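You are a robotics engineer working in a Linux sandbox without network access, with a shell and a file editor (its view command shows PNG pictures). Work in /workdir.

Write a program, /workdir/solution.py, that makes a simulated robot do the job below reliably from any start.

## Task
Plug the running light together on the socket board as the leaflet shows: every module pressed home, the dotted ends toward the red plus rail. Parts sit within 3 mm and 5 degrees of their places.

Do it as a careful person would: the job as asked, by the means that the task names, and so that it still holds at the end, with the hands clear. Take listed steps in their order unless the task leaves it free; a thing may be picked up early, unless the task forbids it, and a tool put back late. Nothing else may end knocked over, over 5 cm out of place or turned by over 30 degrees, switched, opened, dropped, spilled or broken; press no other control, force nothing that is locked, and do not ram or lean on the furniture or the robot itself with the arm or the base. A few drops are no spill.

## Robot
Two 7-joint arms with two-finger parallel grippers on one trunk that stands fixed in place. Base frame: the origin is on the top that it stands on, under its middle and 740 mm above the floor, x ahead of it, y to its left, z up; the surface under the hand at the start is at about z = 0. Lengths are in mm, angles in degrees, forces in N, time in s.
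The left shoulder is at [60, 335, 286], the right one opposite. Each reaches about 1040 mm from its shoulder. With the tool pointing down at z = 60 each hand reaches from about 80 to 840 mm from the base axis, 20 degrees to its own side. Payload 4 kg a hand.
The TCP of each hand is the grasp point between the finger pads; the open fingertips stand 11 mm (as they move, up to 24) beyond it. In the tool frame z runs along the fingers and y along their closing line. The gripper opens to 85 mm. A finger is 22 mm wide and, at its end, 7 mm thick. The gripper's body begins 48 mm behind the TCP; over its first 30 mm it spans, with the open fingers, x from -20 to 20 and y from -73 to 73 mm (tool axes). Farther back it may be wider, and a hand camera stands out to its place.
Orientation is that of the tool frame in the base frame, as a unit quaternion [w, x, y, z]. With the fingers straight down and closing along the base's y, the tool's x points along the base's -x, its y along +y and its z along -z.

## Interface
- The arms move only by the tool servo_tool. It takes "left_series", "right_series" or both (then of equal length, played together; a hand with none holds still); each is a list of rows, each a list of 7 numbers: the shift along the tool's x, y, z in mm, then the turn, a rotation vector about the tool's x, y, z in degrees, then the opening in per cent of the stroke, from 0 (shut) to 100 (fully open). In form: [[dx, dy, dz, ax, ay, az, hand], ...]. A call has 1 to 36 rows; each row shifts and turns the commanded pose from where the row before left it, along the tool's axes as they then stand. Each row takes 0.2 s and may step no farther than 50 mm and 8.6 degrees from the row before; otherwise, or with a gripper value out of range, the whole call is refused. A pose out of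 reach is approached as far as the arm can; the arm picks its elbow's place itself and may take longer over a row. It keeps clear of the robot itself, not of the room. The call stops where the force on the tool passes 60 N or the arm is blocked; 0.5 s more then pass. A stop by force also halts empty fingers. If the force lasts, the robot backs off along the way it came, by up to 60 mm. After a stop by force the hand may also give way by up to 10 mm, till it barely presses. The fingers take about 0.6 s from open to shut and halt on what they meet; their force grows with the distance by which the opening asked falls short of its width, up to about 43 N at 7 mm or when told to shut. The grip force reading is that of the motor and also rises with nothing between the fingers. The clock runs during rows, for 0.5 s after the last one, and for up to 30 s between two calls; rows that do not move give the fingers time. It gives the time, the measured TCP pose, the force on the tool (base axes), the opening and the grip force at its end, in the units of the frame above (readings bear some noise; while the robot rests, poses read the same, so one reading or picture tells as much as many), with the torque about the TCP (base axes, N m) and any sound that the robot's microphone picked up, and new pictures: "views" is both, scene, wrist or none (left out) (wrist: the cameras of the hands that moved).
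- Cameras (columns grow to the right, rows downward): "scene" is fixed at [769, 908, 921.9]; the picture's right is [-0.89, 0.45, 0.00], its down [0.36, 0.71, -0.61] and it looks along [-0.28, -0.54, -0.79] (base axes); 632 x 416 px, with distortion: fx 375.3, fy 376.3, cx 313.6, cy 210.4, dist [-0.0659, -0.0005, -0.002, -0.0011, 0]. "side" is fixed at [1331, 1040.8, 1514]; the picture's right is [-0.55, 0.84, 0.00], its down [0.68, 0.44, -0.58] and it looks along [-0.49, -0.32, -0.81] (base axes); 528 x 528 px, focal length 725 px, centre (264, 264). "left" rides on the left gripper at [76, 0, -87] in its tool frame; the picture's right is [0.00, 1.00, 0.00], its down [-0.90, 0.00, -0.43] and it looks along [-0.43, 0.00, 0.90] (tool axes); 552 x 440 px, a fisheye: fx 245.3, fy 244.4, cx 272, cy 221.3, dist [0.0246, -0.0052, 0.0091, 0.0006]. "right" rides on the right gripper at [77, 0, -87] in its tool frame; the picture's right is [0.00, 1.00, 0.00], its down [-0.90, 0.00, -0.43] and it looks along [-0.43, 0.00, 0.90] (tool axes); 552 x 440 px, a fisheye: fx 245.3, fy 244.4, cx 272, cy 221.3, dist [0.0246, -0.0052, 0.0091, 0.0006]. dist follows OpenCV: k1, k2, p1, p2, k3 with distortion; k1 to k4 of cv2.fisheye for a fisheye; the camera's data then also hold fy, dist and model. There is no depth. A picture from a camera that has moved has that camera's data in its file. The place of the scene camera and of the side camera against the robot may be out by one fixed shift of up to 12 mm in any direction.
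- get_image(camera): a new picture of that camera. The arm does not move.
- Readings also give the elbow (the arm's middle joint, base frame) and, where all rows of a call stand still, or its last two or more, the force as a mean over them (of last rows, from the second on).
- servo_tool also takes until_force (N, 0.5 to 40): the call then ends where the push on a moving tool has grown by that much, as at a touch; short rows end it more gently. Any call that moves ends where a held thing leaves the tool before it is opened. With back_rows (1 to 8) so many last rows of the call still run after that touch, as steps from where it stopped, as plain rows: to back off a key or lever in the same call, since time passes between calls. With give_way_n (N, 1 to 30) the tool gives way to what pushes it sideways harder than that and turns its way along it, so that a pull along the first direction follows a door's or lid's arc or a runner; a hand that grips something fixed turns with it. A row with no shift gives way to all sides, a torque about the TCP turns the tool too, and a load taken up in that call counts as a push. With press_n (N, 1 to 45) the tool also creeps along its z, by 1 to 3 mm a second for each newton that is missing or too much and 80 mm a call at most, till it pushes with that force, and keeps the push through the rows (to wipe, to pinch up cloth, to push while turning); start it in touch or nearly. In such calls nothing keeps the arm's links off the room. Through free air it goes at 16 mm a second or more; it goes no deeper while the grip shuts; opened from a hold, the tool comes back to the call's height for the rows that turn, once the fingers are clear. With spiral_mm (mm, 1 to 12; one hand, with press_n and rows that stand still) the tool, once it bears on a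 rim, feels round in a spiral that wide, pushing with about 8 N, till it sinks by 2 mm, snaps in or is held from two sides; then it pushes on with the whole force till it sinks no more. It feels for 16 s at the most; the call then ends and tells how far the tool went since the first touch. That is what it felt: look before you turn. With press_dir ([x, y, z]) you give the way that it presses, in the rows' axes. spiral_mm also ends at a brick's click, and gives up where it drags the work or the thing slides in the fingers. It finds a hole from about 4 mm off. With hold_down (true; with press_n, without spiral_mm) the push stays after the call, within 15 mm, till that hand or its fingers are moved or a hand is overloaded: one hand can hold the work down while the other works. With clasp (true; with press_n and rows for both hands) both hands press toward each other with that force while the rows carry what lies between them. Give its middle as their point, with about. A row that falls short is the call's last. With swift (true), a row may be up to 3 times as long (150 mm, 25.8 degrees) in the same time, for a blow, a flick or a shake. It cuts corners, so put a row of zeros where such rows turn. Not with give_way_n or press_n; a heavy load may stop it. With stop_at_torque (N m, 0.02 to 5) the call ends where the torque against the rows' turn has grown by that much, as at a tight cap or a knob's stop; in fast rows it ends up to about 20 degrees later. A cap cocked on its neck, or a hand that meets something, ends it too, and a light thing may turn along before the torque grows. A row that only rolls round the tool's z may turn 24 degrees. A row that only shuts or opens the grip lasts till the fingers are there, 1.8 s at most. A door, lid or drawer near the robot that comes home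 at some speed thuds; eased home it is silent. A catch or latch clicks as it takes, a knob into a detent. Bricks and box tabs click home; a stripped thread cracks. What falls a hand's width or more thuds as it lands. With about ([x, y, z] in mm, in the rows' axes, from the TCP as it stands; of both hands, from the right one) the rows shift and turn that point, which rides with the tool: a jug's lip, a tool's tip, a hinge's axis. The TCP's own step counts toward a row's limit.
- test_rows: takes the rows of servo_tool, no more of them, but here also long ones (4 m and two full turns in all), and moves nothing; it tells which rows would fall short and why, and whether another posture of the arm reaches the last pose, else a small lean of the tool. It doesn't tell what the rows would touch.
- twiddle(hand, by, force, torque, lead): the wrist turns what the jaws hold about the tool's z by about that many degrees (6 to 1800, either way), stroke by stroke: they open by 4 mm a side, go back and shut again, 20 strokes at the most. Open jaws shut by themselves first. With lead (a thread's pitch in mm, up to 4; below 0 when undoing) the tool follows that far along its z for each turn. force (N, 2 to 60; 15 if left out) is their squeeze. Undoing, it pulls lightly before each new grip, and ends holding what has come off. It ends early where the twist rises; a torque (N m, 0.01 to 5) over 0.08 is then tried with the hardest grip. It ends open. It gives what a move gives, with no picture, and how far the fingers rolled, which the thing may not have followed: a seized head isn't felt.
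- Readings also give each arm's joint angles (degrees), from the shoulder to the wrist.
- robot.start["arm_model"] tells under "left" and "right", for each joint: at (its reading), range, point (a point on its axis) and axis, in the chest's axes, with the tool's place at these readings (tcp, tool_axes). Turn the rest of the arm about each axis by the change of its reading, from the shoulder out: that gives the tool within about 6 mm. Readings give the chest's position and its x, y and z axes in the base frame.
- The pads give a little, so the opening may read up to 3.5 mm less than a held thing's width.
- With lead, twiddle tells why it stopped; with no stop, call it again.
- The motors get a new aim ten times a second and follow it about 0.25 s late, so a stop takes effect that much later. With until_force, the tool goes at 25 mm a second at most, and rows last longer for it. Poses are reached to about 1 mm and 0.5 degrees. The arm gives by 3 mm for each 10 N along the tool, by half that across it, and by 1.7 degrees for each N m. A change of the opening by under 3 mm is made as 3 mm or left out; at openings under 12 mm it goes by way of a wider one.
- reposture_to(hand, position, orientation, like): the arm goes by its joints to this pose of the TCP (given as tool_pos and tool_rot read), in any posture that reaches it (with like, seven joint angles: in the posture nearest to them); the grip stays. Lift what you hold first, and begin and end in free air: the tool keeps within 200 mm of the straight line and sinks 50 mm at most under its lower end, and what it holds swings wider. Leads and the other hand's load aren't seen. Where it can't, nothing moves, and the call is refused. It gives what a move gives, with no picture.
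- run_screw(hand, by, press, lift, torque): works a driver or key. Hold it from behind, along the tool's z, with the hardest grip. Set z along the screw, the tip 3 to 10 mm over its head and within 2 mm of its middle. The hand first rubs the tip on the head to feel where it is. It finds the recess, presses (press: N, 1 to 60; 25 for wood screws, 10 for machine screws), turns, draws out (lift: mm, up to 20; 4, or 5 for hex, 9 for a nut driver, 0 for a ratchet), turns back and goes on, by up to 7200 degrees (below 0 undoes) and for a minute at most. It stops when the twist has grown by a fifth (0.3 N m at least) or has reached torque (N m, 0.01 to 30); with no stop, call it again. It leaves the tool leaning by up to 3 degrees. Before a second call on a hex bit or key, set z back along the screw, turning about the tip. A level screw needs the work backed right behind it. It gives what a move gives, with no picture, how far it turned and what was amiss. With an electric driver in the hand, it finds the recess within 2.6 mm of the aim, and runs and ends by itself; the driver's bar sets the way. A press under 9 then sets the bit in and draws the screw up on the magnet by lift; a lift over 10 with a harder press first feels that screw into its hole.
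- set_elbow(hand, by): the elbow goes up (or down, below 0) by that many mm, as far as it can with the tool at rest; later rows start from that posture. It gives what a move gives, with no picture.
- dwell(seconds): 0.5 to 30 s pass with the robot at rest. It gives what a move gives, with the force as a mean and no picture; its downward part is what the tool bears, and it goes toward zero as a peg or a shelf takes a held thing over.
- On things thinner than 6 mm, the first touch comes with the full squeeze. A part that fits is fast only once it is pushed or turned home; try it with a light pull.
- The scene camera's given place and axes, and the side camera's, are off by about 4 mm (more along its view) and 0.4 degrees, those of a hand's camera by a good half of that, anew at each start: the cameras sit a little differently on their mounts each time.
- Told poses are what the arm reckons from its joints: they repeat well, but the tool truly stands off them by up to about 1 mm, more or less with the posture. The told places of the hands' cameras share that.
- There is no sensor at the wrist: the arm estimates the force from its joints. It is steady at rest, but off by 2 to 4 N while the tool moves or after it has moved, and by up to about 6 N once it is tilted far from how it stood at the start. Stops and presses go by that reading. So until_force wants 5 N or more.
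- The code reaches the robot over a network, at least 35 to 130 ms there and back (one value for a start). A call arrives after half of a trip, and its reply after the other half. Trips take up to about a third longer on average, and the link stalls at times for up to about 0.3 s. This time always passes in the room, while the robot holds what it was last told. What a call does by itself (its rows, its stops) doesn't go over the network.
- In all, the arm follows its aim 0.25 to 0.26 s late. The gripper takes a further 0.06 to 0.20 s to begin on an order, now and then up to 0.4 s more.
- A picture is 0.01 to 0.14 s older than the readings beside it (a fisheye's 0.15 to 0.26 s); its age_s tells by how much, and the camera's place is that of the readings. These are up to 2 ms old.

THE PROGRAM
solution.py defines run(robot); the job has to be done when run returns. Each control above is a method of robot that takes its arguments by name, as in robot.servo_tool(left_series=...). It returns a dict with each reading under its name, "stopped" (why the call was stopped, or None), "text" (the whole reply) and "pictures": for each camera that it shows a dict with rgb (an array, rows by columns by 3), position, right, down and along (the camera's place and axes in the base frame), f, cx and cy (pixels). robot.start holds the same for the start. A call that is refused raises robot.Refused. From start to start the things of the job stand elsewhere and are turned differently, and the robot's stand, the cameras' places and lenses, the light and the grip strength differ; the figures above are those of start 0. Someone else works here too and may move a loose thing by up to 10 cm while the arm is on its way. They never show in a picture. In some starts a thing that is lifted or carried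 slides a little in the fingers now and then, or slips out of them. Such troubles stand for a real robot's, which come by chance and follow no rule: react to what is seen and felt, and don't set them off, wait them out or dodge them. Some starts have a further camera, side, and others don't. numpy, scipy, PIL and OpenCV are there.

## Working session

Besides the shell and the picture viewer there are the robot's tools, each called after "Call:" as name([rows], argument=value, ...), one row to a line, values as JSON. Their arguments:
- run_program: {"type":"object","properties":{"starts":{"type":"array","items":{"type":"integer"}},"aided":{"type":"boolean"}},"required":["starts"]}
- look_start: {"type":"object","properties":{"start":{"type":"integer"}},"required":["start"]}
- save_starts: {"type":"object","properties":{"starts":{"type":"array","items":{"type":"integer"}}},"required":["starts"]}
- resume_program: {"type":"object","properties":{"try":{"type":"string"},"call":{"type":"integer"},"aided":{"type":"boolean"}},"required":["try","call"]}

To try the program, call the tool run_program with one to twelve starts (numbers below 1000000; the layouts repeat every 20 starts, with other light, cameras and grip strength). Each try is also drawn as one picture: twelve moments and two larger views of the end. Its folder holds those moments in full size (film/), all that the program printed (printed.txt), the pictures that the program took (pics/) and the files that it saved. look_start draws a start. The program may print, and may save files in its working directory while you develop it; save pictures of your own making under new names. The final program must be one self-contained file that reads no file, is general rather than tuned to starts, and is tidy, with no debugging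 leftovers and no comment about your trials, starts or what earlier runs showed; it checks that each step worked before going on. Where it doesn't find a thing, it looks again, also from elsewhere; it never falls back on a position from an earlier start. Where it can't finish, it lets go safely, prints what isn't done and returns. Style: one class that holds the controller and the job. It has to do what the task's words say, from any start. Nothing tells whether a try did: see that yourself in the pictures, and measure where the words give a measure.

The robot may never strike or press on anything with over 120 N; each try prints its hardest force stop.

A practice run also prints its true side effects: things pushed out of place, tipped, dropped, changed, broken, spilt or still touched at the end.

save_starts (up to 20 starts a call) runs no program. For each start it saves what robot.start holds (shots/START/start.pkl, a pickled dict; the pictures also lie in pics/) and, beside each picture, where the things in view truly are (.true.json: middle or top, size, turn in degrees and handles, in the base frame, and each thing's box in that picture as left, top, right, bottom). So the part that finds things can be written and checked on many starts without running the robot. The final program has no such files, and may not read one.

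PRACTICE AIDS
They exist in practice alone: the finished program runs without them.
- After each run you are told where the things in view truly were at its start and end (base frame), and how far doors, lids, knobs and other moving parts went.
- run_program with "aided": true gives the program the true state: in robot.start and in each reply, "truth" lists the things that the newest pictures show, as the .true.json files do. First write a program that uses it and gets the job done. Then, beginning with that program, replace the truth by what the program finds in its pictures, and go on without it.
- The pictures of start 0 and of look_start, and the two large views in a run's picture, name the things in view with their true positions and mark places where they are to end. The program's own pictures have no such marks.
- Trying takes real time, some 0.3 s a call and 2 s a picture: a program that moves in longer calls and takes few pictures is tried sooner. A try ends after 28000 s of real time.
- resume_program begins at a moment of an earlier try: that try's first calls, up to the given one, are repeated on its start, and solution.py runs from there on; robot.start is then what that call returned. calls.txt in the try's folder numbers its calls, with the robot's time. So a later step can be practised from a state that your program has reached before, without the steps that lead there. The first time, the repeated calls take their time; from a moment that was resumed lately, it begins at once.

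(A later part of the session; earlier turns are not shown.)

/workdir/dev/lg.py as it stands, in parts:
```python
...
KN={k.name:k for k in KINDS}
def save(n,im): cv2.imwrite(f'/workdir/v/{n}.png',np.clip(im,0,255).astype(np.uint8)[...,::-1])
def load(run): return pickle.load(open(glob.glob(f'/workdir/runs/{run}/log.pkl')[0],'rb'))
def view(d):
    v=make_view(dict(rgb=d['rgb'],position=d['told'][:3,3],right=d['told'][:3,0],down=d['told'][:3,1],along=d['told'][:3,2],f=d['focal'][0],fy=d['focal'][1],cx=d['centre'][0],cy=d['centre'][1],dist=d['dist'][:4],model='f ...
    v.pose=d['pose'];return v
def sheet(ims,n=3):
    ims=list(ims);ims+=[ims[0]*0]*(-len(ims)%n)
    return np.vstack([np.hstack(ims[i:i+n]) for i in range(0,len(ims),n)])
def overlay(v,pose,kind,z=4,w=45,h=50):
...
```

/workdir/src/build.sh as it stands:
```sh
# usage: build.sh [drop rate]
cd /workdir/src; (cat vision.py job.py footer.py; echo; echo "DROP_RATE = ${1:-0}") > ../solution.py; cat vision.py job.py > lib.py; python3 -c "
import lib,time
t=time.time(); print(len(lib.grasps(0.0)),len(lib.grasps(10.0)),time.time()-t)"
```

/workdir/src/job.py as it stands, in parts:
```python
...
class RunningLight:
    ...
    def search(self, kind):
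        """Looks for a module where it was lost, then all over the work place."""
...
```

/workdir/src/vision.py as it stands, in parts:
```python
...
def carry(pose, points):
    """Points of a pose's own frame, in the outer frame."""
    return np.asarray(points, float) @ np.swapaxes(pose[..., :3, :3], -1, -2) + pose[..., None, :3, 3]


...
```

```bash
cd /workdir/dev; grep -h "plan plug" ../runs/014_start15/notes.txt | sed -e 's/array(//g; s/np.float64(\([0-9]*\)[0-9.e-]*)/\1/g; s/,//g; s/[()]//g; s/  */ /g' | cut -d' ' -f6- | tr '\n' ';'; cat > t1.py <<'E'
from lg import *
L=load('014_start15')
ims=[]
for i in (94,95,97,98):
    d=L['views'][i]; v=view(d); nxt=L['views'][i+1]
    k=KN[d['held'][0]]
    hp=(nxt['held'] or d['held'])[1]
    pose=d['tool']@hp
    ims.append(overlay(v,pose,k,z=3,w=50,h=65))
print(carry(inv(pose),[v.pose[:3,3]]))
save('a',sheet(ims,4))
E
python3 t1.py
```

```text
270 0 32 [90. 54. 30.] 0 0;90 0 32 [ 0. 54. 30.] 0 0;270 0 32 [-90. 54. 30.] 0 0;270 0 32 [ 0. 54. 30.] 0 0;270 0 32 [135. 54. 30.] 0 0;270 0 32 [-45. 54. 30.] 8 0;270 0 32 [45. 54. 30.] 8 0;270 0 32 [-90. 0. 30.] 0 0;270 -15 32 [ 0. 0. 30.] 14 15;270 25 32 [90. 0. 30.] 24 24;90 35 32 [135. 0. 30.] 34 34;270 -5 32 [45. 0. 30.] 4 4;270 0 32 [-45. 0. 30.] 0 0;90 0 32 [ 90. -54. 30.] 0 0;270 0 32 [ 0. -54. 30.] 0 0;90 0 32 [-90. -54. 30.] 0 0;270 0 32 [135. -54. 30.] 0 0;270 0 32 [ 45. -54. 30.] 8 0;270 45 32 [-45. -54. 30.] 45 45;270 10 32 [-135. 54. 30.] 9 9;[[ -0.19  14.48 122.74]]
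```

View /workdir/v/a.png

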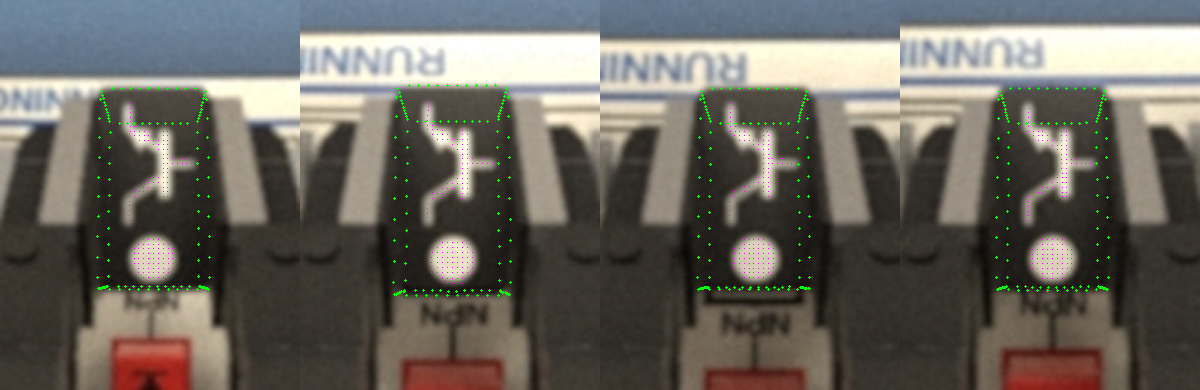

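```bash
cd /workdir; cat > dev/firsts.py <<'E'
import sys,glob,re,numpy as np
np.set_printoptions(suppress=True,precision=1,linewidth=200)
num=lambda l:[float(x) for x in re.findall(r'-?\d+\.\d*(?:e-?\d+)?',l)]
R={}
for f in sorted(sum([glob.glob(f'/workdir/runs/{a}/notes.txt') for a in sys.argv[1:]],[])):
    key=None
    for l in open(f):
        w=l.split()
        if len(w)>2 and w[2]=='pick': key=re.search(r'\((.*?)\)',l).group(1); H=[]; R.setdefault(key,[]).append(H)
        if len(w)>2 and w[2]=='held': H.append(num(l)[:3])
for k,v in sorted(R.items(),key=lambda kv:int(kv[0].split(',')[1])):
    a=np.array([np.mean(h,0) for h in v if h])
    if len(a)>12: 
        print(k,len(a),'median',np.median(a,0),'sd',a.std(0),'slid:',*a[a[:,2]<-2.5][:,1:])
    elif len(a): print(k,*a[:,1:])
E
python3 dev/firsts.py '014_*'
```

```text
270, -15 [0.5 0.2] [0.2 0.5] [-0.4  0.6] [ 0. -0.] [-0.   0.9]
270, -10 [0.5 0.6]
270, -5 [ 0.2 -0.2] [ 0.1 -4.5] [0.2 0.6] [ 0.5 -0.3]
270, 0 45 median [0.1 0.3 0.2] sd [0.4 0.3 1.2] slid: [ 0.2 -4.6] [-0.3 -3.7] [ 0.5 -3.6]
90, 0 19 median [-0.2 -0.3  0.2] sd [0.4 0.3 0.5] slid:
270, 10 [0.4 0.6]
90, 10 [ 0.6 -1.5] [-1.2  1.3] [ 0.2 -0.8] [-0.8  0.9]
0, 15 [-0.1  0.2] [ 0.3 -1. ]
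270, 25 [0.8 1.6] [ 0.7 -0.5] [0.7 2.1]
270, 30 [-1.4  1.3] [-1.5  1.9]
90, 35 [ 0.5 -0.4] [ 0.5 -0.7] [ 0.1 -0.4] [0.3 0.8] [0.3 1.2]
270, 45 [ 1.6 -2. ] [ 1.2 -0.1] [-0.4  3.7]
180, 50 [ 0.4 -0.2]
```

```bash
cd /workdir/src; sh build.sh 0.25
```

```text
21132 16452 0.8460533618927002
```

Call:
run_program(starts=[12,24,25,27])

```text
start 12: the program ran to its end; ended at 1742 s after 843 calls; force stops 0; side effects: none; picture: runs/015_start12/film.png
truly, at the start (base frame, mm): fuse module middle [759.0, 502.0, 28.0], turned -135.0 degrees; orange resistor module middle [406.0, 221.0, 28.0], turned -135.0 degrees; brown resistor module middle [687.0, 575.0, 28.0], turned -135.0 degrees; capacitor module middle [755.0, 570.0, 28.0], turned -135.0 degrees; red lamp module middle [683.0, 642.0, 33.0], turned 45.0 degrees; link module middle [338.0, 225.0, 28.0], turned -135.0 degrees; transistor module middle [374.0, 189.0, 28.0], turned -135.0 degrees; orange resistor module middle [401.0, 289.0, 28.0], turned -135.0 degrees; brown resistor module middle [333.0, 293.0, 28.0], turned -135.0 degrees; capacitor module middle [715.0, 674.0, 28.0], turned 45.0 degrees; yellow lamp module middle [719.0, 606.0, 33.0], turned -135.0 degrees; link module middle [437.0, 253.0, 28.0], turned -135.0 degrees; transistor module middle [365.0, 325.0, 28.0], turned -135.0 degrees; orange resistor module middle [302.0, 261.0, 28.0], turned -135.0 degrees; brown resistor module middle [723.0, 538.0, 28.0], turned -135.0 degrees; capacitor module middle [651.0, 611.0, 28.0], turned -135.0 degrees
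truly, at the end (base frame, mm): fuse module middle [696.0, 471.0, 32.0], turned 45.0 degrees; orange resistor module middle [664.0, 439.0, 32.0], turned -135.0 degrees; brown resistor module middle [632.0, 407.0, 32.0], turned -135.0 degrees; capacitor module middle [562.0, 414.0, 32.0], turned -135.0 degrees; red lamp module middle [594.0, 445.0, 37.0], turned -135.0 degrees; link module middle [588.0, 515.0, 32.0], turned 45.0 degrees; transistor module middle [492.0, 420.0, 32.0], turned -135.0 degrees; orange resistor module middle [600.0, 375.0, 32.0], turned -135.0 degrees; brown resistor module middle [505.0, 280.0, 32.0], turned -135.0 degrees; capacitor module middle [499.0, 350.0, 32.0], turned -135.0 degrees; yellow lamp module middle [530.0, 382.0, 37.0], turned -135.0 degrees; link module middle [524.0, 452.0, 32.0], turned 45.0 degrees; transistor module middle [429.0, 356.0, 32.0], turned -135.0 degrees; orange resistor module middle [537.0, 312.0, 32.0], turned -135.0 degrees; brown resistor module middle [569.0, 344.0, 32.0], turned -135.0 degrees; capacitor module middle [626.0, 477.0, 32.0], turned -135.0 degrees
The running light is plugged together.

start 24: the program ran to its end; ended at 1232 s after 650 calls; force stops 0; side effects: none; picture: runs/015_start24/film.png
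truly, at the start (base frame, mm): fuse module middle [759.0, 502.0, 28.0], turned -135.0 degrees; orange resistor module middle [406.0, 221.0, 28.0], turned -135.0 degrees; brown resistor module middle [687.0, 575.0, 28.0], turned -135.0 degrees; capacitor module middle [755.0, 570.0, 28.0], turned -135.0 degrees; red lamp module middle [683.0, 642.0, 33.0], turned 45.0 degrees; link module middle [338.0, 225.0, 28.0], turned -135.0 degrees; transistor module middle [374.0, 189.0, 28.0], turned -135.0 degrees; orange resistor module middle [401.0, 289.0, 28.0], turned -135.0 degrees; brown resistor module middle [333.0, 293.0, 28.0], turned -135.0 degrees; capacitor module middle [715.0, 674.0, 28.0], turned 45.0 degrees; yellow lamp module middle [719.0, 606.0, 33.0], turned -135.0 degrees; link module middle [437.0, 253.0, 28.0], turned -135.0 degrees; transistor module middle [365.0, 325.0, 28.0], turned -135.0 degrees; orange resistor module middle [302.0, 261.0, 28.0], turned -135.0 degrees; brown resistor module middle [723.0, 538.0, 28.0], turned -135.0 degrees; capacitor module middle [651.0, 611.0, 28.0], turned -135.0 degrees
truly, at the end (base frame, mm): fuse module middle [696.0, 471.0, 32.0], turned 45.0 degrees; orange resistor module middle [600.0, 375.0, 32.0], turned -135.0 degrees; brown resistor module middle [632.0, 407.0, 32.0], turned -135.0 degrees; capacitor module middle [562.0, 414.0, 32.0], turned -135.0 degrees; red lamp module middle [594.0, 445.0, 37.0], turned -135.0 degrees; link module middle [460.0, 388.0, 32.0], turned -135.0 degrees; transistor module middle [492.0, 420.0, 32.0], turned -135.0 degrees; orange resistor module middle [664.0, 439.0, 32.0], turned -135.0 degrees; brown resistor module middle [505.0, 280.0, 32.0],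 turned -135.0 degrees; capacitor module middle [499.0, 350.0, 32.0], turned -135.0 degrees; yellow lamp module middle [530.0, 382.0, 37.0], turned -135.0 degrees; link module middle [588.0, 515.0, 32.0], turned -135.0 degrees; transistor module middle [428.0, 356.0, 32.0], turned -135.0 degrees; orange resistor module middle [537.0, 312.0, 32.0], turned -135.0 degrees; brown resistor module middle [569.0, 344.0, 32.0], turned -135.0 degrees; capacitor module middle [626.0, 477.0, 32.0], turned -135.0 degrees
The running light is plugged together.

start 25: the program ran to its end; ended at 1858 s after 947 calls; force stops 0; side effects: none; picture: runs/015_start25/film.png
truly, at the start (base frame, mm): fuse module middle [759.0, 502.0, 28.0], turned -135.0 degrees; orange resistor module middle [406.0, 221.0, 28.0], turned -135.0 degrees; brown resistor module middle [687.0, 575.0, 28.0], turned -135.0 degrees; capacitor module middle [755.0, 570.0, 28.0], turned -135.0 degrees; red lamp module middle [683.0, 642.0, 33.0], turned 45.0 degrees; link module middle [338.0, 225.0, 28.0], turned -135.0 degrees; transistor module middle [374.0, 189.0, 28.0], turned -135.0 degrees; orange resistor module middle [401.0, 289.0, 28.0], turned -135.0 degrees; brown resistor module middle [333.0, 293.0, 28.0], turned -135.0 degrees; capacitor module middle [715.0, 674.0, 28.0], turned 45.0 degrees; yellow lamp module middle [719.0, 606.0, 33.0], turned -135.0 degrees; link module middle [437.0, 253.0, 28.0], turned -135.0 degrees; transistor module middle [365.0, 325.0, 28.0], turned -135.0 degrees; orange resistor module middle [302.0, 261.0, 28.0], turned -135.0 degrees; brown resistor module middle [723.0, 538.0, 28.0], turned -135.0 degrees; capacitor module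 middle [651.0, 611.0, 28.0], turned -135.0 degrees
truly, at the end (base frame, mm): fuse module middle [696.0, 471.0, 32.0], turned 45.0 degrees; orange resistor module middle [664.0, 439.0, 32.0], turned 45.0 degrees; brown resistor module middle [632.0, 407.0, 32.0], turned -135.0 degrees; capacitor module middle [499.0, 350.0, 32.0], turned -135.0 degrees; red lamp module middle [594.0, 445.0, 37.0], turned -135.0 degrees; link module middle [460.0, 388.0, 32.0], turned 45.0 degrees; transistor module middle [429.0, 356.0, 32.0], turned -135.0 degrees; orange resistor module middle [600.0, 375.0, 32.0], turned -135.0 degrees; brown resistor module middle [505.0, 280.0, 32.0], turned -135.0 degrees; capacitor module middle [562.0, 414.0, 32.0], turned -135.0 degrees; yellow lamp module middle [530.0, 382.0, 37.0], turned -135.0 degrees; link module middle [588.0, 515.0, 32.0], turned -135.0 degrees; transistor module middle [556.0, 484.0, 32.0], turned -135.0 degrees; orange resistor module middle [537.0, 312.0, 32.0], turned -135.0 degrees; brown resistor module middle [569.0, 344.0, 32.0], turned -135.0 degrees; capacitor module middle [626.0, 477.0, 32.0], turned -135.0 degrees
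The running light is plugged together.

start 27: the program ran to its end; ended at 1887 s after 932 calls; force stops 0; side effects: none; picture: runs/015_start27/film.png
truly, at the start (base frame, mm): fuse module middle [759.0, 502.0, 28.0], turned -135.0 degrees; orange resistor module middle [406.0, 221.0, 28.0], turned -135.0 degrees; brown resistor module middle [687.0, 575.0, 28.0], turned -135.0 degrees; capacitor module middle [755.0, 570.0, 28.0], turned -135.0 degrees; red lamp module middle [683.0, 642.0, 33.0], turned 45.0 degrees; link module middle [338.0, 225.0, 28.0], turned -135.0 degrees; transistor module middle [374.0, 189.0, 28.0], turned -135.0 degrees; orange resistor module middle [401.0, 289.0, 28.0], turned -135.0 degrees; brown resistor module middle [333.0, 293.0, 28.0], turned -135.0 degrees; capacitor module middle [715.0, 674.0, 28.0], turned 45.0 degrees; yellow lamp module middle [719.0, 606.0, 33.0], turned -135.0 degrees; link module middle [437.0, 253.0, 28.0], turned -135.0 degrees; transistor module middle [365.0, 325.0, 28.0], turned -135.0 degrees; orange resistor module middle [302.0, 261.0, 28.0], turned -135.0 degrees; brown resistor module middle [723.0, 538.0, 28.0], turned -135.0 degrees; capacitor module middle [651.0, 611.0, 28.0], turned -135.0 degrees
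truly, at the end (base frame, mm): fuse module middle [696.0, 471.0, 32.0], turned 45.0 degrees; orange resistor module middle [664.0, 439.0, 32.0], turned -135.0 degrees; brown resistor module middle [632.0, 407.0, 32.0], turned -135.0 degrees; capacitor module middle [562.0, 414.0, 32.0], turned -135.0 degrees; red lamp module middle [594.0, 445.0, 37.0], turned -135.0 degrees; link module middle [460.0, 388.0, 32.0], turned -135.0 degrees; transistor module middle [429.0, 356.0, 32.0], turned -135.0 degrees; orange resistor module middle [600.0, 375.0, 32.0], turned -135.0 degrees; brown resistor module middle [505.0, 280.0, 32.0], turned -135.0 degrees; capacitor module middle [498.0, 350.0, 32.0], turned -135.0 degrees; yellow lamp module middle [530.0, 382.0, 37.0], turned -135.0 degrees; link module middle [588.0, 515.0, 32.0], turned 45.0 degrees; transistor module middle [556.0, 484.0, 32.0], turned -135.0 degrees; orange resistor module middle [537.0, 312.0, 32.0], turned -135.0 degrees; brown resistor module middle [569.0, 344.0, 32.0], turned -135.0 degrees; capacitor module middle [626.0, 477.0, 32.0], turned -135.0 degrees
The running light is plugged together.
```

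```bash
cd /workdir; ls; ls src dev runs; cat src/build.sh; wc -l src/*.py
```

```text
dev
pics
runs
shots
solution.py
src
start0
v
dev:
base.py
baseline.py
brief.sh
c1.py
cache1.pkl
cache10.pkl
cache11.pkl
cache13.pkl
cache2.pkl
cache3.pkl
cache4.pkl
cache5.pkl
cache6.pkl
cache7.pkl
cache8.pkl
cache9.pkl
data.py
entries.py
f1.py
f2.py
f3.py
f4.py
f5.py
f6.py
f7.py
firsts.py
geo.py
lg.py
loose.pkl
seated.pkl
stats.py
story.sh
t1.py
t10.py
t11.py
t12.py
t13.py
t14.py
t15.py
t16.py
t2.py
t20.py
t21.py
t3.py
t4.pkl
t4.py
t5.py
t6.py
t7.py
t8.py
t9.py
tops.pkl

runs:
002_start0
003_start0
004_start0
005_start1
005_start10
005_start11
005_start13
005_start2
005_start3
005_start4
005_start5
005_start6
005_start7
005_start8
005_start9
006_start0
007_start1
008_start1
008_start4
009_start0
009_start11
009_start3
009_start5
009_start7
009_start8
010_start0
010_start3
011_start12
012_start14
013_start1
013_start15
013_start16
013_start17
013_start18
013_start19
013_start2
013_start6
014_start12
014_start15
014_start16
014_start19
014_start2
014_start6
015_start12
015_start24
015_start25
015_start27

src:
build.sh
footer.py
footer_drops.py
job.py
lib.py
old
run_final.py
vision.py
# usage: build.sh [drop rate]
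cd /workdir/src; (cat vision.py job.py footer.py; echo; echo "DROP_RATE = ${1:-0}") > ../solution.py; cat vision.py job.py > lib.py; python3 -c "
import lib,time
t=time.time(); print(len(lib.grasps(0.0)),len(lib.grasps(10.0)),time.time()-t)"
    68 src/footer.py
    63 src/footer_drops.py
   794 src/job.py
  1414 src/lib.py
     4 src/run_final.py
   620 src/vision.py
  2963 total
```

```bash
cd /workdir; cat src/job.py
```

```text
# ---------------------------------------------------------------- the hand and what is in its way

STROKE = 85.0
DOWN = frame(turn=(180, 0, 0))
CLEAR = BODY[2] + DOME + 15


def pointing_down(position, heading, lean=0.0):
    """A tool pose with the camera toward the heading; a positive lean turns the fingers that way too."""
    return frame(position, (0, 0, heading)) @ DOWN @ frame(turn=(0, lean, 0))


def fingertip(opening):
    """How far the fingertips stand beyond the TCP."""
    return np.sqrt(57.15 ** 2 - (opening / 2 - 5.6) ** 2) - 32.4


def corners(low, high):
    return np.array(list(itertools.product(*zip(low, high))), float)


def skin(low, high, step):
    """Points all over the faces of a block."""
    points = np.array(list(itertools.product(
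        *(np.linspace(a, b, int(np.ceil((b - a) / step)) + 1) for a, b in zip(low, high)))))
    return points[np.any((points == low) | (points == high), axis=1)]


@functools.lru_cache(None)
def hand_outline(opening):
    """Points on the fingers, their linkage, the gripper's body and its camera, in the tool's frame."""
    tip, gap = fingertip(opening) + 1.3, opening / 2
    finger = np.vstack([skin((-11, gap, tip - 38), (11, gap + 7.5, tip), 6),
                        skin((-8, gap + 7, tip - 38), (8, gap + 13, tip - 8), 6),
                        skin((-20, 0, -70), (20, gap + 10, tip - 39), 12),
                        skin((-14, gap, -70), (14, gap + 30, tip - 42), 12),
                        skin((-20, gap, -85), (20, 73, -48), 15)])
    return np.vstack([finger, finger * [1, -1, 1], skin((-42, -45, -190), (42, 45, -70), 18),
                      skin((42, -25, -120), (101, 25, -77), 15)])


def has_room(relief, tool, opening):
    return over(relief, carry(tool, hand_outline(opening))).min() > 2


def module_blocks(kind):
    """The corners of the blocks that a module is made of."""
    x, y, z = BODY / [2, 2, 1]
    blocks = [corners((-x, -y, -z), (x, y, 0)), corners((-2, -11.5, -z - PIN), (2, 11.5, -z))]
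    return blocks + [corners((-5, -5, 0), (5, 5, DOME))] * (kind.symbol == 'lamp')


@functools.lru_cache(None)
def grasps(dome):
    """Ways to hold a module: tool poses in its frame, with the width gripped, the opening before and a cost."""
    found = []

    def add(tip, width, cost, way):
        pose = tip @ frame((0, 0, -fingertip(width)))
        found.extend(SimpleNamespace(pose=pose, width=width, opening=width + play, cost=cost + extra, way=way)
                     for play, extra in ((13, 0), (9, 0.5), (6, 2)))

    for lean, aside, depth in itertools.product(range(-180, 180, 5), (-6, -3, 0, 3, 6), (8, 4, 0, -4)):
        tip = pointing_down((0, 0, 0), 0, lean) @ frame((aside, 0, depth))
        for heading, (half, width) in zip((0, 90, 180, 270), [(BODY[0] / 2, BODY[1]), (BODY[1] / 2, BODY[0])] * 2):
            face = grid(half, BODY[2] / 2, 1).reshape(-1, 3)[:, [0, 2, 1]]
            x, _, z = carry(inv(tip), face).T
            touched = face[(np.abs(x) < 11) & (z < 0)]
            if len(touched) > 150:
                cost = (width == BODY[1]) + (550 - len(touched)) / 100 + abs(touched[:, 0].mean()) / 2
                add(MIDDLE @ frame(turn=(0, 0, heading)) @ tip, width, cost, (heading, lean))
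        # From the top to the pins' tips: only good for moving a module out of a tight corner.
        x, _, z = carry(inv(tip), [(0, 0, -9.5), (0, 0, 9.5)]).T
        if np.all((np.abs(x) < 10) & (z < -3)) or not dome and np.any((np.abs(x) < 7) & (z < -3)):
            width = BODY[2] + PIN + dome
            for roll in (-90, 90):
                add(frame((0, 0, dome - width / 2), (roll, 0, 0)) @ tip, width, 12 - depth / 4, (roll, lean, 'pins'))
    return found


def is_in(pose, goal):
    """Whether the pins of a module at this pose are in the holes under the goal pose."""
    off = inv(goal) @ pose
    return norm(off[:2, 3]) < 7 and off[2, 3] < PIN - 3.5 and norm(turn_of(off)) < 10


def way_in(tool):
    """The tool's pose 30 mm before a grasp: as straight above it as the pads can slide past the module."""
    closing = tool[:3, 1]
    return frame(30 * unit([0, 0, 1] - closing[2] * closing)) @ tool


def tilt_of(pose):
    """By how much a tool is tipped from straight down."""
    return np.degrees(np.arccos(np.clip(-pose[..., 2, 2], -1, 1)))


def swing_and_heading(pose):
    """Splits a tool's orientation: how it is tipped from straight down, and where it faced before that."""
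    swing = unit(np.cross([0, 0, -1], pose[:3, 2])) * tilt_of(pose)
    upright = frame(turn=-swing) @ pose
    return swing, np.degrees(np.arctan2(upright[1, 0], upright[0, 0]))


def wrapped(angle):
    return (angle + 180) % 360 - 180


def eased(length, turn):
    """The shares of a move that its rows reach, with a gentle start and end."""
    count = int(np.ceil(np.pi / 2 * max(length / 36, turn / 7, np.sqrt(length) / 2.5, 1)))
    return (1 - np.cos(np.linspace(0, np.pi, count + 1)[1:])) / 2


def lines_through(values):
    """The means of those values that lie close together."""
    values = np.sort(values)
    return [group.mean() for group in np.split(values, np.flatnonzero(np.diff(values) > 10) + 1) if len(group)]


def resting_poses():
    """Poses in which a module can lie on the open table before the board, with costs; on its head it is worst."""
    poses = []
    for x, (facing, cost) in itertools.product((-60, -180), ((-90, 0), (-135, 0.3), (-45, 0.3), (0, 0.6), (180, 0.6))):
        spot = frame((x, -190, TABLE), (0, 0, facing))
        for roll, height in zip((0, 90, 180, 270), [*BODY[:2]] * 2):
            lying = raised(spot, height / 2) @ frame(turn=(0, 90, 0)) @ inv(MIDDLE)
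            poses += [(varied(lying, turn=(0, 0, roll)), cost), (spot @ frame(turn=(0, 0, roll)) @ DOWN, cost + 8)]
    return poses


class RunningLight:
    """Controls one arm and does the job with it. Once the board is found, poses are in the board's frame.

    A step that doesn't work raises a RuntimeError.
    """

    def __init__(self, robot):
        self.robot = robot
        self.reply = robot.start
        self.hand = 'left'
        self.opening = STROKE
        self.board = np.eye(4)
        self.mount = np.eye(4)
        self.posture = None
        self.white = None
        self.leaflet = SimpleNamespace(y=115, slope=0, low=-np.inf, high=np.inf)
        self.places = []
        self.racks = []
        self.slots = []
        self.modules = []
        self.held = None
        self.lost_at = np.zeros(3)
        self.given_up = []
        self.failed_grasps = []

    # ------------------------------------------------------------ readings

    def read(self, name):
        return np.array(self.reply[f'{self.hand}_{name}'])

    def tool(self):
        pose = frame(self.read('tool_pos'))
        pose[:3, :3] = Rotation.from_quat(np.roll(self.read('tool_rot'), -1)).as_matrix()
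        return inv(self.board) @ pose

    def look(self):
        view = make_view(self.robot.get_image(camera=self.hand)['pictures'][self.hand])
        view.pose, view.tool = inv(self.board) @ view.told @ self.mount, self.tool()
        return view

    # ------------------------------------------------------------ the arm's reach

    def shoulder(self):
        joints = np.array(self.robot.start['arm_model'][self.hand]['point'])
        return carry(inv(self.board), [joints[1] + self.robot.start['chest position']])[0]

    def wrist(self, pose):
        arm = self.robot.start['arm_model'][self.hand]
        return pose[..., :3, 3] - norm(np.subtract(arm['tcp'], arm['point'][5])) * pose[..., :3, 2]

    def spare_reach(self, pose):
        """By how much the arm could stretch farther at this tool pose."""
        shoulder, elbow, wrist = np.array(self.robot.start['arm_model'][self.hand]['point'])[[1, 3, 5]]
        return norm(elbow - shoulder) + norm(wrist - elbow) - 15 - norm(self.wrist(pose) - self.shoulder(), axis=-1)

    def within_reach(self, pose):
        """The pose, leant toward the shoulder as far as the reach needs."""
        axis = unit(np.cross([0, 0, 1], self.shoulder() - pose[:3, 3]))
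        for lean in range(0, 50, 2):
            leant = frame(turn=axis * lean) @ pose
            leant[:3, 3] = pose[:3, 3]
            if self.spare_reach(leant) > 0:
                break
        return leant

    def elbow_droop(self):
        """How far the elbow is under the highest point that it could have with the tool where it is."""
        line = unit(self.wrist(self.tool()) - self.shoulder())
        elbow = carry(inv(self.board), [self.read('elbow')])[0] - self.shoulder()
        out = elbow - (elbow @ line) * line
        return float(norm(out) * np.sqrt(1 - line[2] ** 2) - out[2])

    def wrist_roll(self, pose):
        """About the angle that the arm's last joint takes at this pose, and the heading that goes with it."""
        def bearing(pose):
            x, y, _ = pose[:3, 3] - self.shoulder()
            return np.degrees(np.arctan2(y, x))

        now = self.tool()
        heading, roll = swing_and_heading(now)[1], self.read('joint angles')[6]
        swept = wrapped(bearing(pose) - bearing(now))
        new_roll = wrapped(roll + swept - (swing_and_heading(pose)[1] - heading))
        return new_roll, heading + swept - (new_roll - roll)

    def wrist_is_over(self):
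        """Whether the wrist is bent the other way than at first, as it can be after a steep grasp."""
        return self.read('joint angles')[5] * self.posture[5] < 0

    def arm_follows(self, ends):
        """Asks the robot whether its arm can go down to these poses, one after the other."""
        poses = [self.tool()]
        for end in ends:
            top = raised(end, 75)
            way = self.across(poses[-1], top)
            poses += way[::-max(1, len(way) // 5)][::-1] + [end, top]
        reply = self.robot.test_rows(**{f'{self.hand}_series': self.rows(poses[1:])})
        return 'fall short' not in reply['text']

    # ------------------------------------------------------------ what is in the way

    def surroundings(self, points):
        """The height kept clear at these points for the leaflet, which leans back, and for all beyond the racks."""
        x, y, leaflet = points[..., 0], points[..., 1], self.leaflet
        foot = np.where((x > leaflet.low) & (x < leaflet.high), leaflet.y + leaflet.slope * x, 220)
        return TABLE + np.clip(2.7 * (y - np.maximum(foot, 105)), 110 * (np.abs(x) > 400), 260)

    def relief(self, without=None, surroundings=True):
        blocks = [corners((*-BOARD[:2] / 2, TABLE), (*BOARD[:2] / 2, 0))] + self.racks
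        blocks += [carry(module.pose, block) for module in self.modules if module is not without
                   for block in module_blocks(module.kind)]
        cells = grid(*RELIEF_HALF, 1)
        relief = np.full(cells.shape[:2], TABLE, np.float32)
        for block in sorted(blocks, key=lambda block: block[:, 2].max()):
            outline = cv2.convexHull(np.round(block[:, :2] + RELIEF_HALF).astype(np.int32))
            cv2.fillConvexPoly(relief, outline, float(block[:, 2].max()))
        relief = cv2.dilate(relief, np.ones((3, 3)))
        return np.maximum(relief, self.surroundings(cells), dtype=np.float32) if surroundings else relief

    def above(self, pose):
        """The pose, raised till the hand and what it holds pass over everything on the table."""
        outline = hand_outline(self.opening or self.held.grasp.width)
        if self.held:
            outline = np.vstack([outline, carry(self.held.pose, np.vstack(module_blocks(self.held.module.kind)))])
        points = carry(pose, outline)
        tallest = max([CLEAR] + [module.pose[2, 3] + 25 for module in self.modules if not module.in_holes])
        return raised(pose, max(0.0, np.max(np.maximum(tallest, self.surroundings(points) + 15) - points[:, 2])))

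    # ------------------------------------------------------------ moves

    def rows(self, poses):
        steps = inv([self.tool()] + poses[:-1]) @ poses
        return [[*map(float, step[:3, 3]), *map(float, turn_of(step)), 100 * self.opening / STROKE] for step in steps]

    def servo(self, poses, rest=0, until_force=None):
        """One row for each pose, then rows at rest. Tells whether the force that was asked for came up."""
        rows = self.rows(poses + poses[-1:] * rest)
        options = {'until_force': until_force} if until_force else {}
        for first in range(0, len(rows), 36):
            self.reply = self.robot.servo_tool(**{f'{self.hand}_series': rows[first:first + 36]}, **options)
            stopped = self.reply['stopped']
            if stopped and until_force and 'as was asked' in stopped:
                return True
            if stopped:
                raise RuntimeError(stopped)
        return False

    def straight(self, start, goal, shares=None):
        """Poses on the straight way between two."""
        shift, turn = goal[:3, 3] - start[:3, 3], turn_of(inv(start) @ goal)
        shares = eased(norm(shift), norm(turn)) if shares is None else shares
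        return [frame(share * shift) @ start @ frame(turn=share * turn) for share in shares]

    def across(self, start, goal):
        """Poses between two that are far apart, turning the way that the wrist allows."""
        ends = [np.r_[pose[:3, 3], swing_and_heading(pose)[0], self.wrist_roll(pose)[1]] for pose in (start, goal)]
        change = ends[1] - ends[0]
        poses = []
        for share in eased(norm(change[:3]), norm(change[3:])):
            at = ends[0] + share * change
            poses.append(frame(at[:3], at[3:6]) @ pointing_down((0, 0, 0), at[6]))
        return poses

    def travel(self, goal):
        """Goes up, then over to the goal or to where it is safe above it, and comes to rest."""
        start = self.tool()
        top = self.above(start)
        poses = self.straight(start, top) if top[2, 3] > start[2, 3] + 3 else []
        for pose in map(self.above, self.across(top, self.above(goal))):
            last = poses[-1] if poses else start
            count = int(norm((pose - last)[:3, 3]) / 48) + 1
            poses += self.straight(last, pose, np.linspace(0, 1, count + 1)[1:])
        self.servo(poses, rest=3)
        if self.elbow_droop() > 12:
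            self.reply = self.robot.set_elbow(hand=self.hand, by=self.elbow_droop())
            self.note('elbow', self.read('joint angles'), self.elbow_droop(), self.reply['stopped'])
            self.servo(self.straight(self.tool(), self.above(goal)), rest=2)

    def settle(self, goal):
        """A short straight move, repeated where the joints stick."""
        for _ in range(3):
            self.servo(self.straight(self.tool(), goal), rest=2)
            if norm((self.tool() - goal)[:2, 3]) < 0.5:
                break

    def push(self, goal, force, step=5.0):
        """Creeps to the goal. Tells whether the force grew by that much on the way."""
        start = self.tool()
        count = int(max(norm((goal - start)[:3, 3]) / step, norm(turn_of(inv(start) @ goal)) / 4)) + 1
< truncated lines 322-505 >
...ere it sees the module's top, and away from the leaflet.
                total = (costs + cost + tilt_of(tools) / np.where(tools[:, 2, 0] < 0, 8, 20) + 0.5 * tools[:, 1, 0]
                         + norm((goal - module.pose)[:3, 3]) / 1000 - 3 * is_in(module.pose, goal))
                options += [(total[k], k, g) for k in np.flatnonzero(usable(picks, 60) & usable(tools, steepest))]
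        refused = []
        for _, k, g in sorted(options):
            grasp, goal = ways[k], goals[g][0]
            if len(refused) > 60:
                break
            if (grasp.way, g) in refused or grasp.way in refused or 'pins' in grasp.way and goal[2, 2] > 0.9:
                continue
            if can_pick(k) and fits(goal @ grasp.pose, grasp.width + 4):
                if self.arm_follows([picks[k], goal @ grasp.pose]):
                    return grasp, goal
                refused.append((grasp.way, g) if self.arm_follows([picks[k]]) else grasp.way)
        return None

    # ------------------------------------------------------------ handling a module

    def sighted(self, module):
        """Checks from above that an upright module is where it was thought, and which end has the dot."""
        view, spread = self.look(), (2, 2, module.doubt, 0, 0, 2)
        fit = max((fit_module(module.kind, [view], varied(module.pose, turn=(0, 0, turn)), spread)
                   for turn in (0, 180)[:1 + (module.kind.symbol in DOTTED)]), key=lambda fit: fit.score)
        self.note('sighted', module.kind.name, (inv(module.pose) @ fit.pose)[:3, 3], fit.edges, fit.symbol)
        if fit.symbol < 0.6:
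            self.forget(module)
            raise RuntimeError(f'the {module.kind.name} is not where it was')
        turned = fit.pose[:3, 1] @ module.pose[:3, 1] < 0
        module.pose = fit.pose
        if turned:
            raise RuntimeError(f"the {module.kind.name}'s dot is at its other end")

    def pick(self, module, grasp):
        self.opening = grasp.opening
        self.travel(way_in(module.pose @ grasp.pose))
        if module.in_holes:
            self.sighted(module)
        goal = module.pose @ grasp.pose
        self.settle(raised(way_in(goal), max(0.0, (self.tool() - way_in(goal))[2, 3] - 10)))
        touched = self.push(way_in(goal), 12) or self.push(goal, 12)
        self.note('pick', module.kind.name, grasp.way, grasp.opening, touched, (inv(goal) @ self.tool())[:3, 3])
        if not touched:
            pose = inv(grasp.pose)
            pose[[0, 2], 3] = (inv(self.tool()) @ module.pose)[[0, 2], 3]
            self.held = SimpleNamespace(module=module, grasp=grasp, gripped=pose, pose=pose)
            self.set_fingers(0)
            self.note('grip', self.read('opening'), self.read('contact_force'))
            if self.holding():
                module.place = None
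                return
            self.held = None
            self.set_fingers(grasp.opening)
        self.failed_grasps.append(goal)
        self.forget(module)
        raise RuntimeError(f'the fingers did not get hold of the {module.kind.name}')

    def holding(self):
        return abs(self.read('opening') - self.held.grasp.width + 0.5) < 3.5

    def held_at(self):
        return self.tool() @ self.held.pose

    def see_held(self):
        """Measures how the module sits in the fingers now, and how the hand stands over the board."""
        held, view = self.held, self.look()
        kind, doubt, closing = held.module.kind, held.module.doubt, np.abs(held.pose[1, :3])

        def fit_from(pose, shift, turn):
            spread = np.r_[(1 - closing) * shift + 0.7 * closing, turn * closing + 0.3]
            return fit_module(kind, [view], view.tool @ pose, spread)

        # A module mostly just slides down between the pads; any other change has to show clearly.
        slid = frame((0, 0, (inv(held.gripped) @ held.pose)[2, 3]))
        fit, free = fit_from(held.gripped @ slid, (doubt, doubt, 5), 0.4 * doubt), fit_from(held.pose, 6, 10)
        self.note('held', (inv(view.tool @ held.gripped) @ fit.pose)[:3, 3], turn_of(inv(view.tool @ held.gripped) @ fit.pose), fit.edges, fit.symbol, free.score - fit.score, board_offset(view)[:2])
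        if free.score > fit.score + 0.2:
            fit, held.gripped = free, inv(view.tool) @ free.pose
            self.note('FREE', (inv(view.tool @ held.pose) @ fit.pose)[:3, 3], turn_of(inv(view.tool @ held.pose) @ fit.pose), fit.edges, fit.symbol)
        held.pose = inv(view.tool) @ fit.pose
        if fit.edges < 0.3 or 0 < fit.symbol < 0.5 or norm(turn_of(held.grasp.pose @ held.pose)) > 25:
            raise RuntimeError(f'the {kind.name} is not in the fingers as it should be')
        self.board = self.board @ frame(board_offset(view))

    def hover(self, aim):
        """Brings the held module's pins just over the holes under this pose."""
        for _ in range(3):
            tool = raised(aim, PIN + 6) @ inv(self.held.pose)
            self.settle(raised(self.tool(), 10) if self.push(tool, 12) else tool)
            self.see_held()
            pins = carry(inv(aim) @ self.held_at(), [(0, 0, -BODY[2] - PIN)])[0]
            if norm(pins[:2]) < 0.9 and pins[2] > 2 - BODY[2]:
                return

    def enter(self, goal):
        """Sets the held module's pins into the holes under the goal pose."""
        if is_in(self.held_at(), goal):
            return
        self.travel(goal @ inv(self.held.pose))
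        self.see_held()
        # The fingers fix the module along their closing line, so the holes are felt for mostly across it.
        closing = np.abs(self.held.pose[1, :3]).round()
        for along, across in ((0, 0), (0, 2), (0, -2), (1.8, 0), (-1.8, 0), (0, 4), (0, -4), (0, 0)):
            aim = goal @ frame(along * closing + across * np.cross(closing, [0, 0, 1]))
            self.hover(aim)
            self.note('aim', (inv(aim) @ self.held_at())[:3, 3])
            self.push(raised(aim, PIN - 8) @ inv(self.held.pose), 14, step=3)
            self.note('entered', (inv(goal) @ self.held_at())[:3, 3], self.read('contact_force'), bool(self.reply['stopped']))
            if is_in(self.held_at(), goal):
                return
            self.servo(self.straight(self.tool(), raised(self.tool(), 10)))
        raise RuntimeError(f"the {self.held.module.kind.name}'s pins did not find their holes")

    def press(self, goal):
        """Presses the held module down till it snaps home or is seen to be there. Tells whether it is."""
        for force in (26, 36):
            left, borne = (self.held_at() - goal)[2, 3], np.clip(self.read('contact_force')[2], 0, 20)
            self.push(raised(self.tool(), -left - force / 2 - 3), force - borne, step=3)
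            self.note('pressed', (inv(goal) @ self.held_at())[:3, 3], bool(self.reply['stopped']), self.reply.get('heard'))
            if 'snap' in str(self.reply.get('heard')):
                return True
            self.see_held()
            if not is_in(self.held_at(), goal):
                break
        return (self.held_at() - goal)[2, 3] < 1.5

    def let_go(self, pose, in_holes):
        """Opens the fingers as far as there is room, and draws them up. The module is left at this pose."""
        held, self.held = self.held, None
        held.module.pose, held.module.doubt, held.module.in_holes = pose, 1.5, in_holes
        relief, width = self.relief(held.module), max(held.grasp.width, float(self.read('opening')))
        play = next((play for play in (13, 9, 6) if has_room(relief, self.tool(), width + play)), 4)
        if not in_holes:
            self.forget(held.module)
        self.set_fingers(min(width + play, STROKE))
        self.travel(self.tool())

    def leave_in(self, goal):
        self.let_go(raised(goal, np.clip((self.held_at() - goal)[2, 3], 0, 4)), in_holes=True)

    def lay_down(self, tool):
        """Lowers the held module, with the tool turned as in this pose, till it meets the table; lets it go."""
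        self.travel(tool)
        self.push(raised(tool, -25), 8)
        self.let_go(self.held_at(), in_holes=False)

    def get_clear(self):
        """Where a step was broken off: lays aside what the hand holds or notes where it lost it; brings the hand up."""
        if self.held:
            self.set_fingers(0)
            if self.read('opening') > 8:
                self.lay_down(pointing_down((-120, -190, TABLE + 40), -90))
            else:
                self.let_go(self.tool(), in_holes=False)
        elif (self.above(self.tool()) - self.tool())[2, 3] > 3:
            self.travel(self.tool())

    # ------------------------------------------------------------ the job

    def shows_home(self, view, place):
        """Whether the view shows the place's module there, the right way round."""
        fit, turned = (fit_module(place.kind, [view], varied(place.pose, turn=(0, 0, turn)),
                                  (0.7, 0.7, 1.5, 0, 0, 0.7), rounds=6, tries=80) for turn in (0, 180))
        self.note('home', place.kind.name, (fit.pose - place.pose)[:3, 3], fit.edges, fit.symbol, turned.symbol)
        return fit.symbol > 0.55 and (place.kind.symbol not in DOTTED or fit.symbol > turned.symbol)

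    def is_home(self, place, view):
        """Checks a place in this view and, if that leaves doubt, from two others."""
        return self.shows_home(view, place) or any(
            self.shows_home(self.look_from(place.pose[:3, 3] + (aside, 0, 60), -90), place) for aside in (-25, 25))

    def plug(self, module, grasp, goal):
        place = min(self.free_places(module.kind), key=lambda place: norm((place.pose - goal)[:3, 3]))
        self.pick(module, grasp)
        for _ in range(3):
            self.enter(goal)
            pressed = self.press(goal)
            if is_in(self.held_at(), goal):
                break
        else:
            raise RuntimeError(f'the {module.kind.name} stands beside its holes')
        self.leave_in(goal)
        if not (pressed and self.is_home(place, self.look())):
            raise RuntimeError(f'the {module.kind.name} has not gone home')
        module.pose, module.place = goal, place

    def stand_up(self, module, grasp, goal):
        """Sets a module loosely into holes, from where it can be taken from above."""
        self.pick(module, grasp)
        self.enter(goal)
        self.push(goal @ inv(self.held.pose), 7, step=3)
        self.note('stood', (inv(goal) @ self.held_at())[:3, 3], bool(self.reply['stopped']), self.reply.get('heard'))
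        self.leave_in(goal)

    def take_aside(self, module, grasp, goal):
        """Lays a module on the open table, where it can be taken in a better way."""
        self.pick(module, grasp)
        self.lay_down(goal @ grasp.pose)

    def moves_for(self, module):
        """What may bring a module nearer to its place, the best first, as (step, module, goals, steepest tool)."""
        def either_way(poses, cost, turns=(0, 180)):
            return [(varied(pose, turn=(0, 0, turn)), cost) for pose in poses for turn in turns]

        def distance(pose):
            return norm((pose - module.pose)[:2, 3])

        turns = (0,) if module.kind.symbol in DOTTED else (0, 180)
        places = either_way([place.pose for place in self.free_places(module.kind)], 0, turns)
        if module.in_holes:
            yield self.plug, module, places, 46
        else:
            yield self.stand_up, module, places + either_way(self.slots, 1.5), 60
        yield self.take_aside, module, resting_poses(), 60
        # Where the fingers have no room, a neighbour goes to a slot elsewhere; one that is home goes last.
        elsewhere = either_way([slot for slot in self.slots if distance(slot) > 120], 0)
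        for other in sorted(self.modules, key=lambda other: (bool(other.place), distance(other.pose))):
            if other is not module and distance(other.pose) < 70:
                yield self.stand_up, other, elsewhere, 60

    def advance(self, kind):
        """Takes one module of this kind to its place or, if it has fallen over, a step toward that."""
        if self.wrist_is_over():
            self.withdraw()
        for lost in self.missing():
            if lost.name not in self.given_up:
                self.search(lost)
        if not self.loose(kind):
            return
        chosen = min(self.loose(kind), key=lambda module: (module.in_holes, norm(module.pose[:3, 3] - self.shoulder())))
        for step, module, goals, steepest in self.moves_for(chosen):
            plan = self.plan(module, goals, steepest)
            self.note('plan', step.__name__, module is chosen or 'ROOM', plan and (plan[0].way, plan[0].opening, plan[1][:3, 3], tilt_of(module.pose @ plan[0].pose), tilt_of(plan[1] @ plan[0].pose)))
            if plan:
                return step(module, *plan)
        self.forget(chosen)
        raise RuntimeError(f'the fingers cannot get at a {kind.name}')

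    def note(self, *things):
        pass

    def attempt(self, step, *arguments, tries=1):
        """Runs a step, with the hand empty and clear at its start. Tells whether it worked."""
        for _ in range(tries):
            try:
                self.get_clear()
                step(*arguments)
                return True
            except (RuntimeError, self.robot.Refused) as trouble:
                print(f'Setback: {trouble}.')
                self.note('TROUBLE', str(trouble)[:120])
        return False

    def prepare(self):
        self.find_board()
        self.posture = self.read('joint angles')
        self.calibrate()
        self.survey()
        self.note('board', self.board[:3, 3], turn_of(self.board), self.mount[:3, 3], turn_of(self.mount), len(self.modules))

    def plug_in(self, kind):
        """One step of the leaflet: all modules of one kind."""
        for _ in range(kind.count + 12):
            if self.free_places(kind):
                self.attempt(self.advance, kind)

    def inspect(self):
        """Looks at the whole board once more; what isn't home there will be looked for."""
        for x in (90, -90):
            view = self.look_from((x, 35, 130), -90)
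            for module in [module for module in self.modules if module.place and (module.pose[0, 3] > 0) == (x > 0)]:
                if not self.is_home(module.place, view):
                    self.forget(module)

    def not_done(self):
        return [kind.name for kind in KINDS if not self.places or self.free_places(kind)]

    def do_job(self):
        if self.attempt(self.prepare, tries=3):
            for _ in range(3):
                self.given_up = []
                for kind in KINDS:
                    self.plug_in(kind)
                if self.attempt(self.inspect) and not self.not_done():
                    break
            self.attempt(self.withdraw, tries=3)
        if self.not_done():
            print('Not plugged in:', ', '.join(self.not_done()))
        else:
            print('The running light is plugged together.')
```

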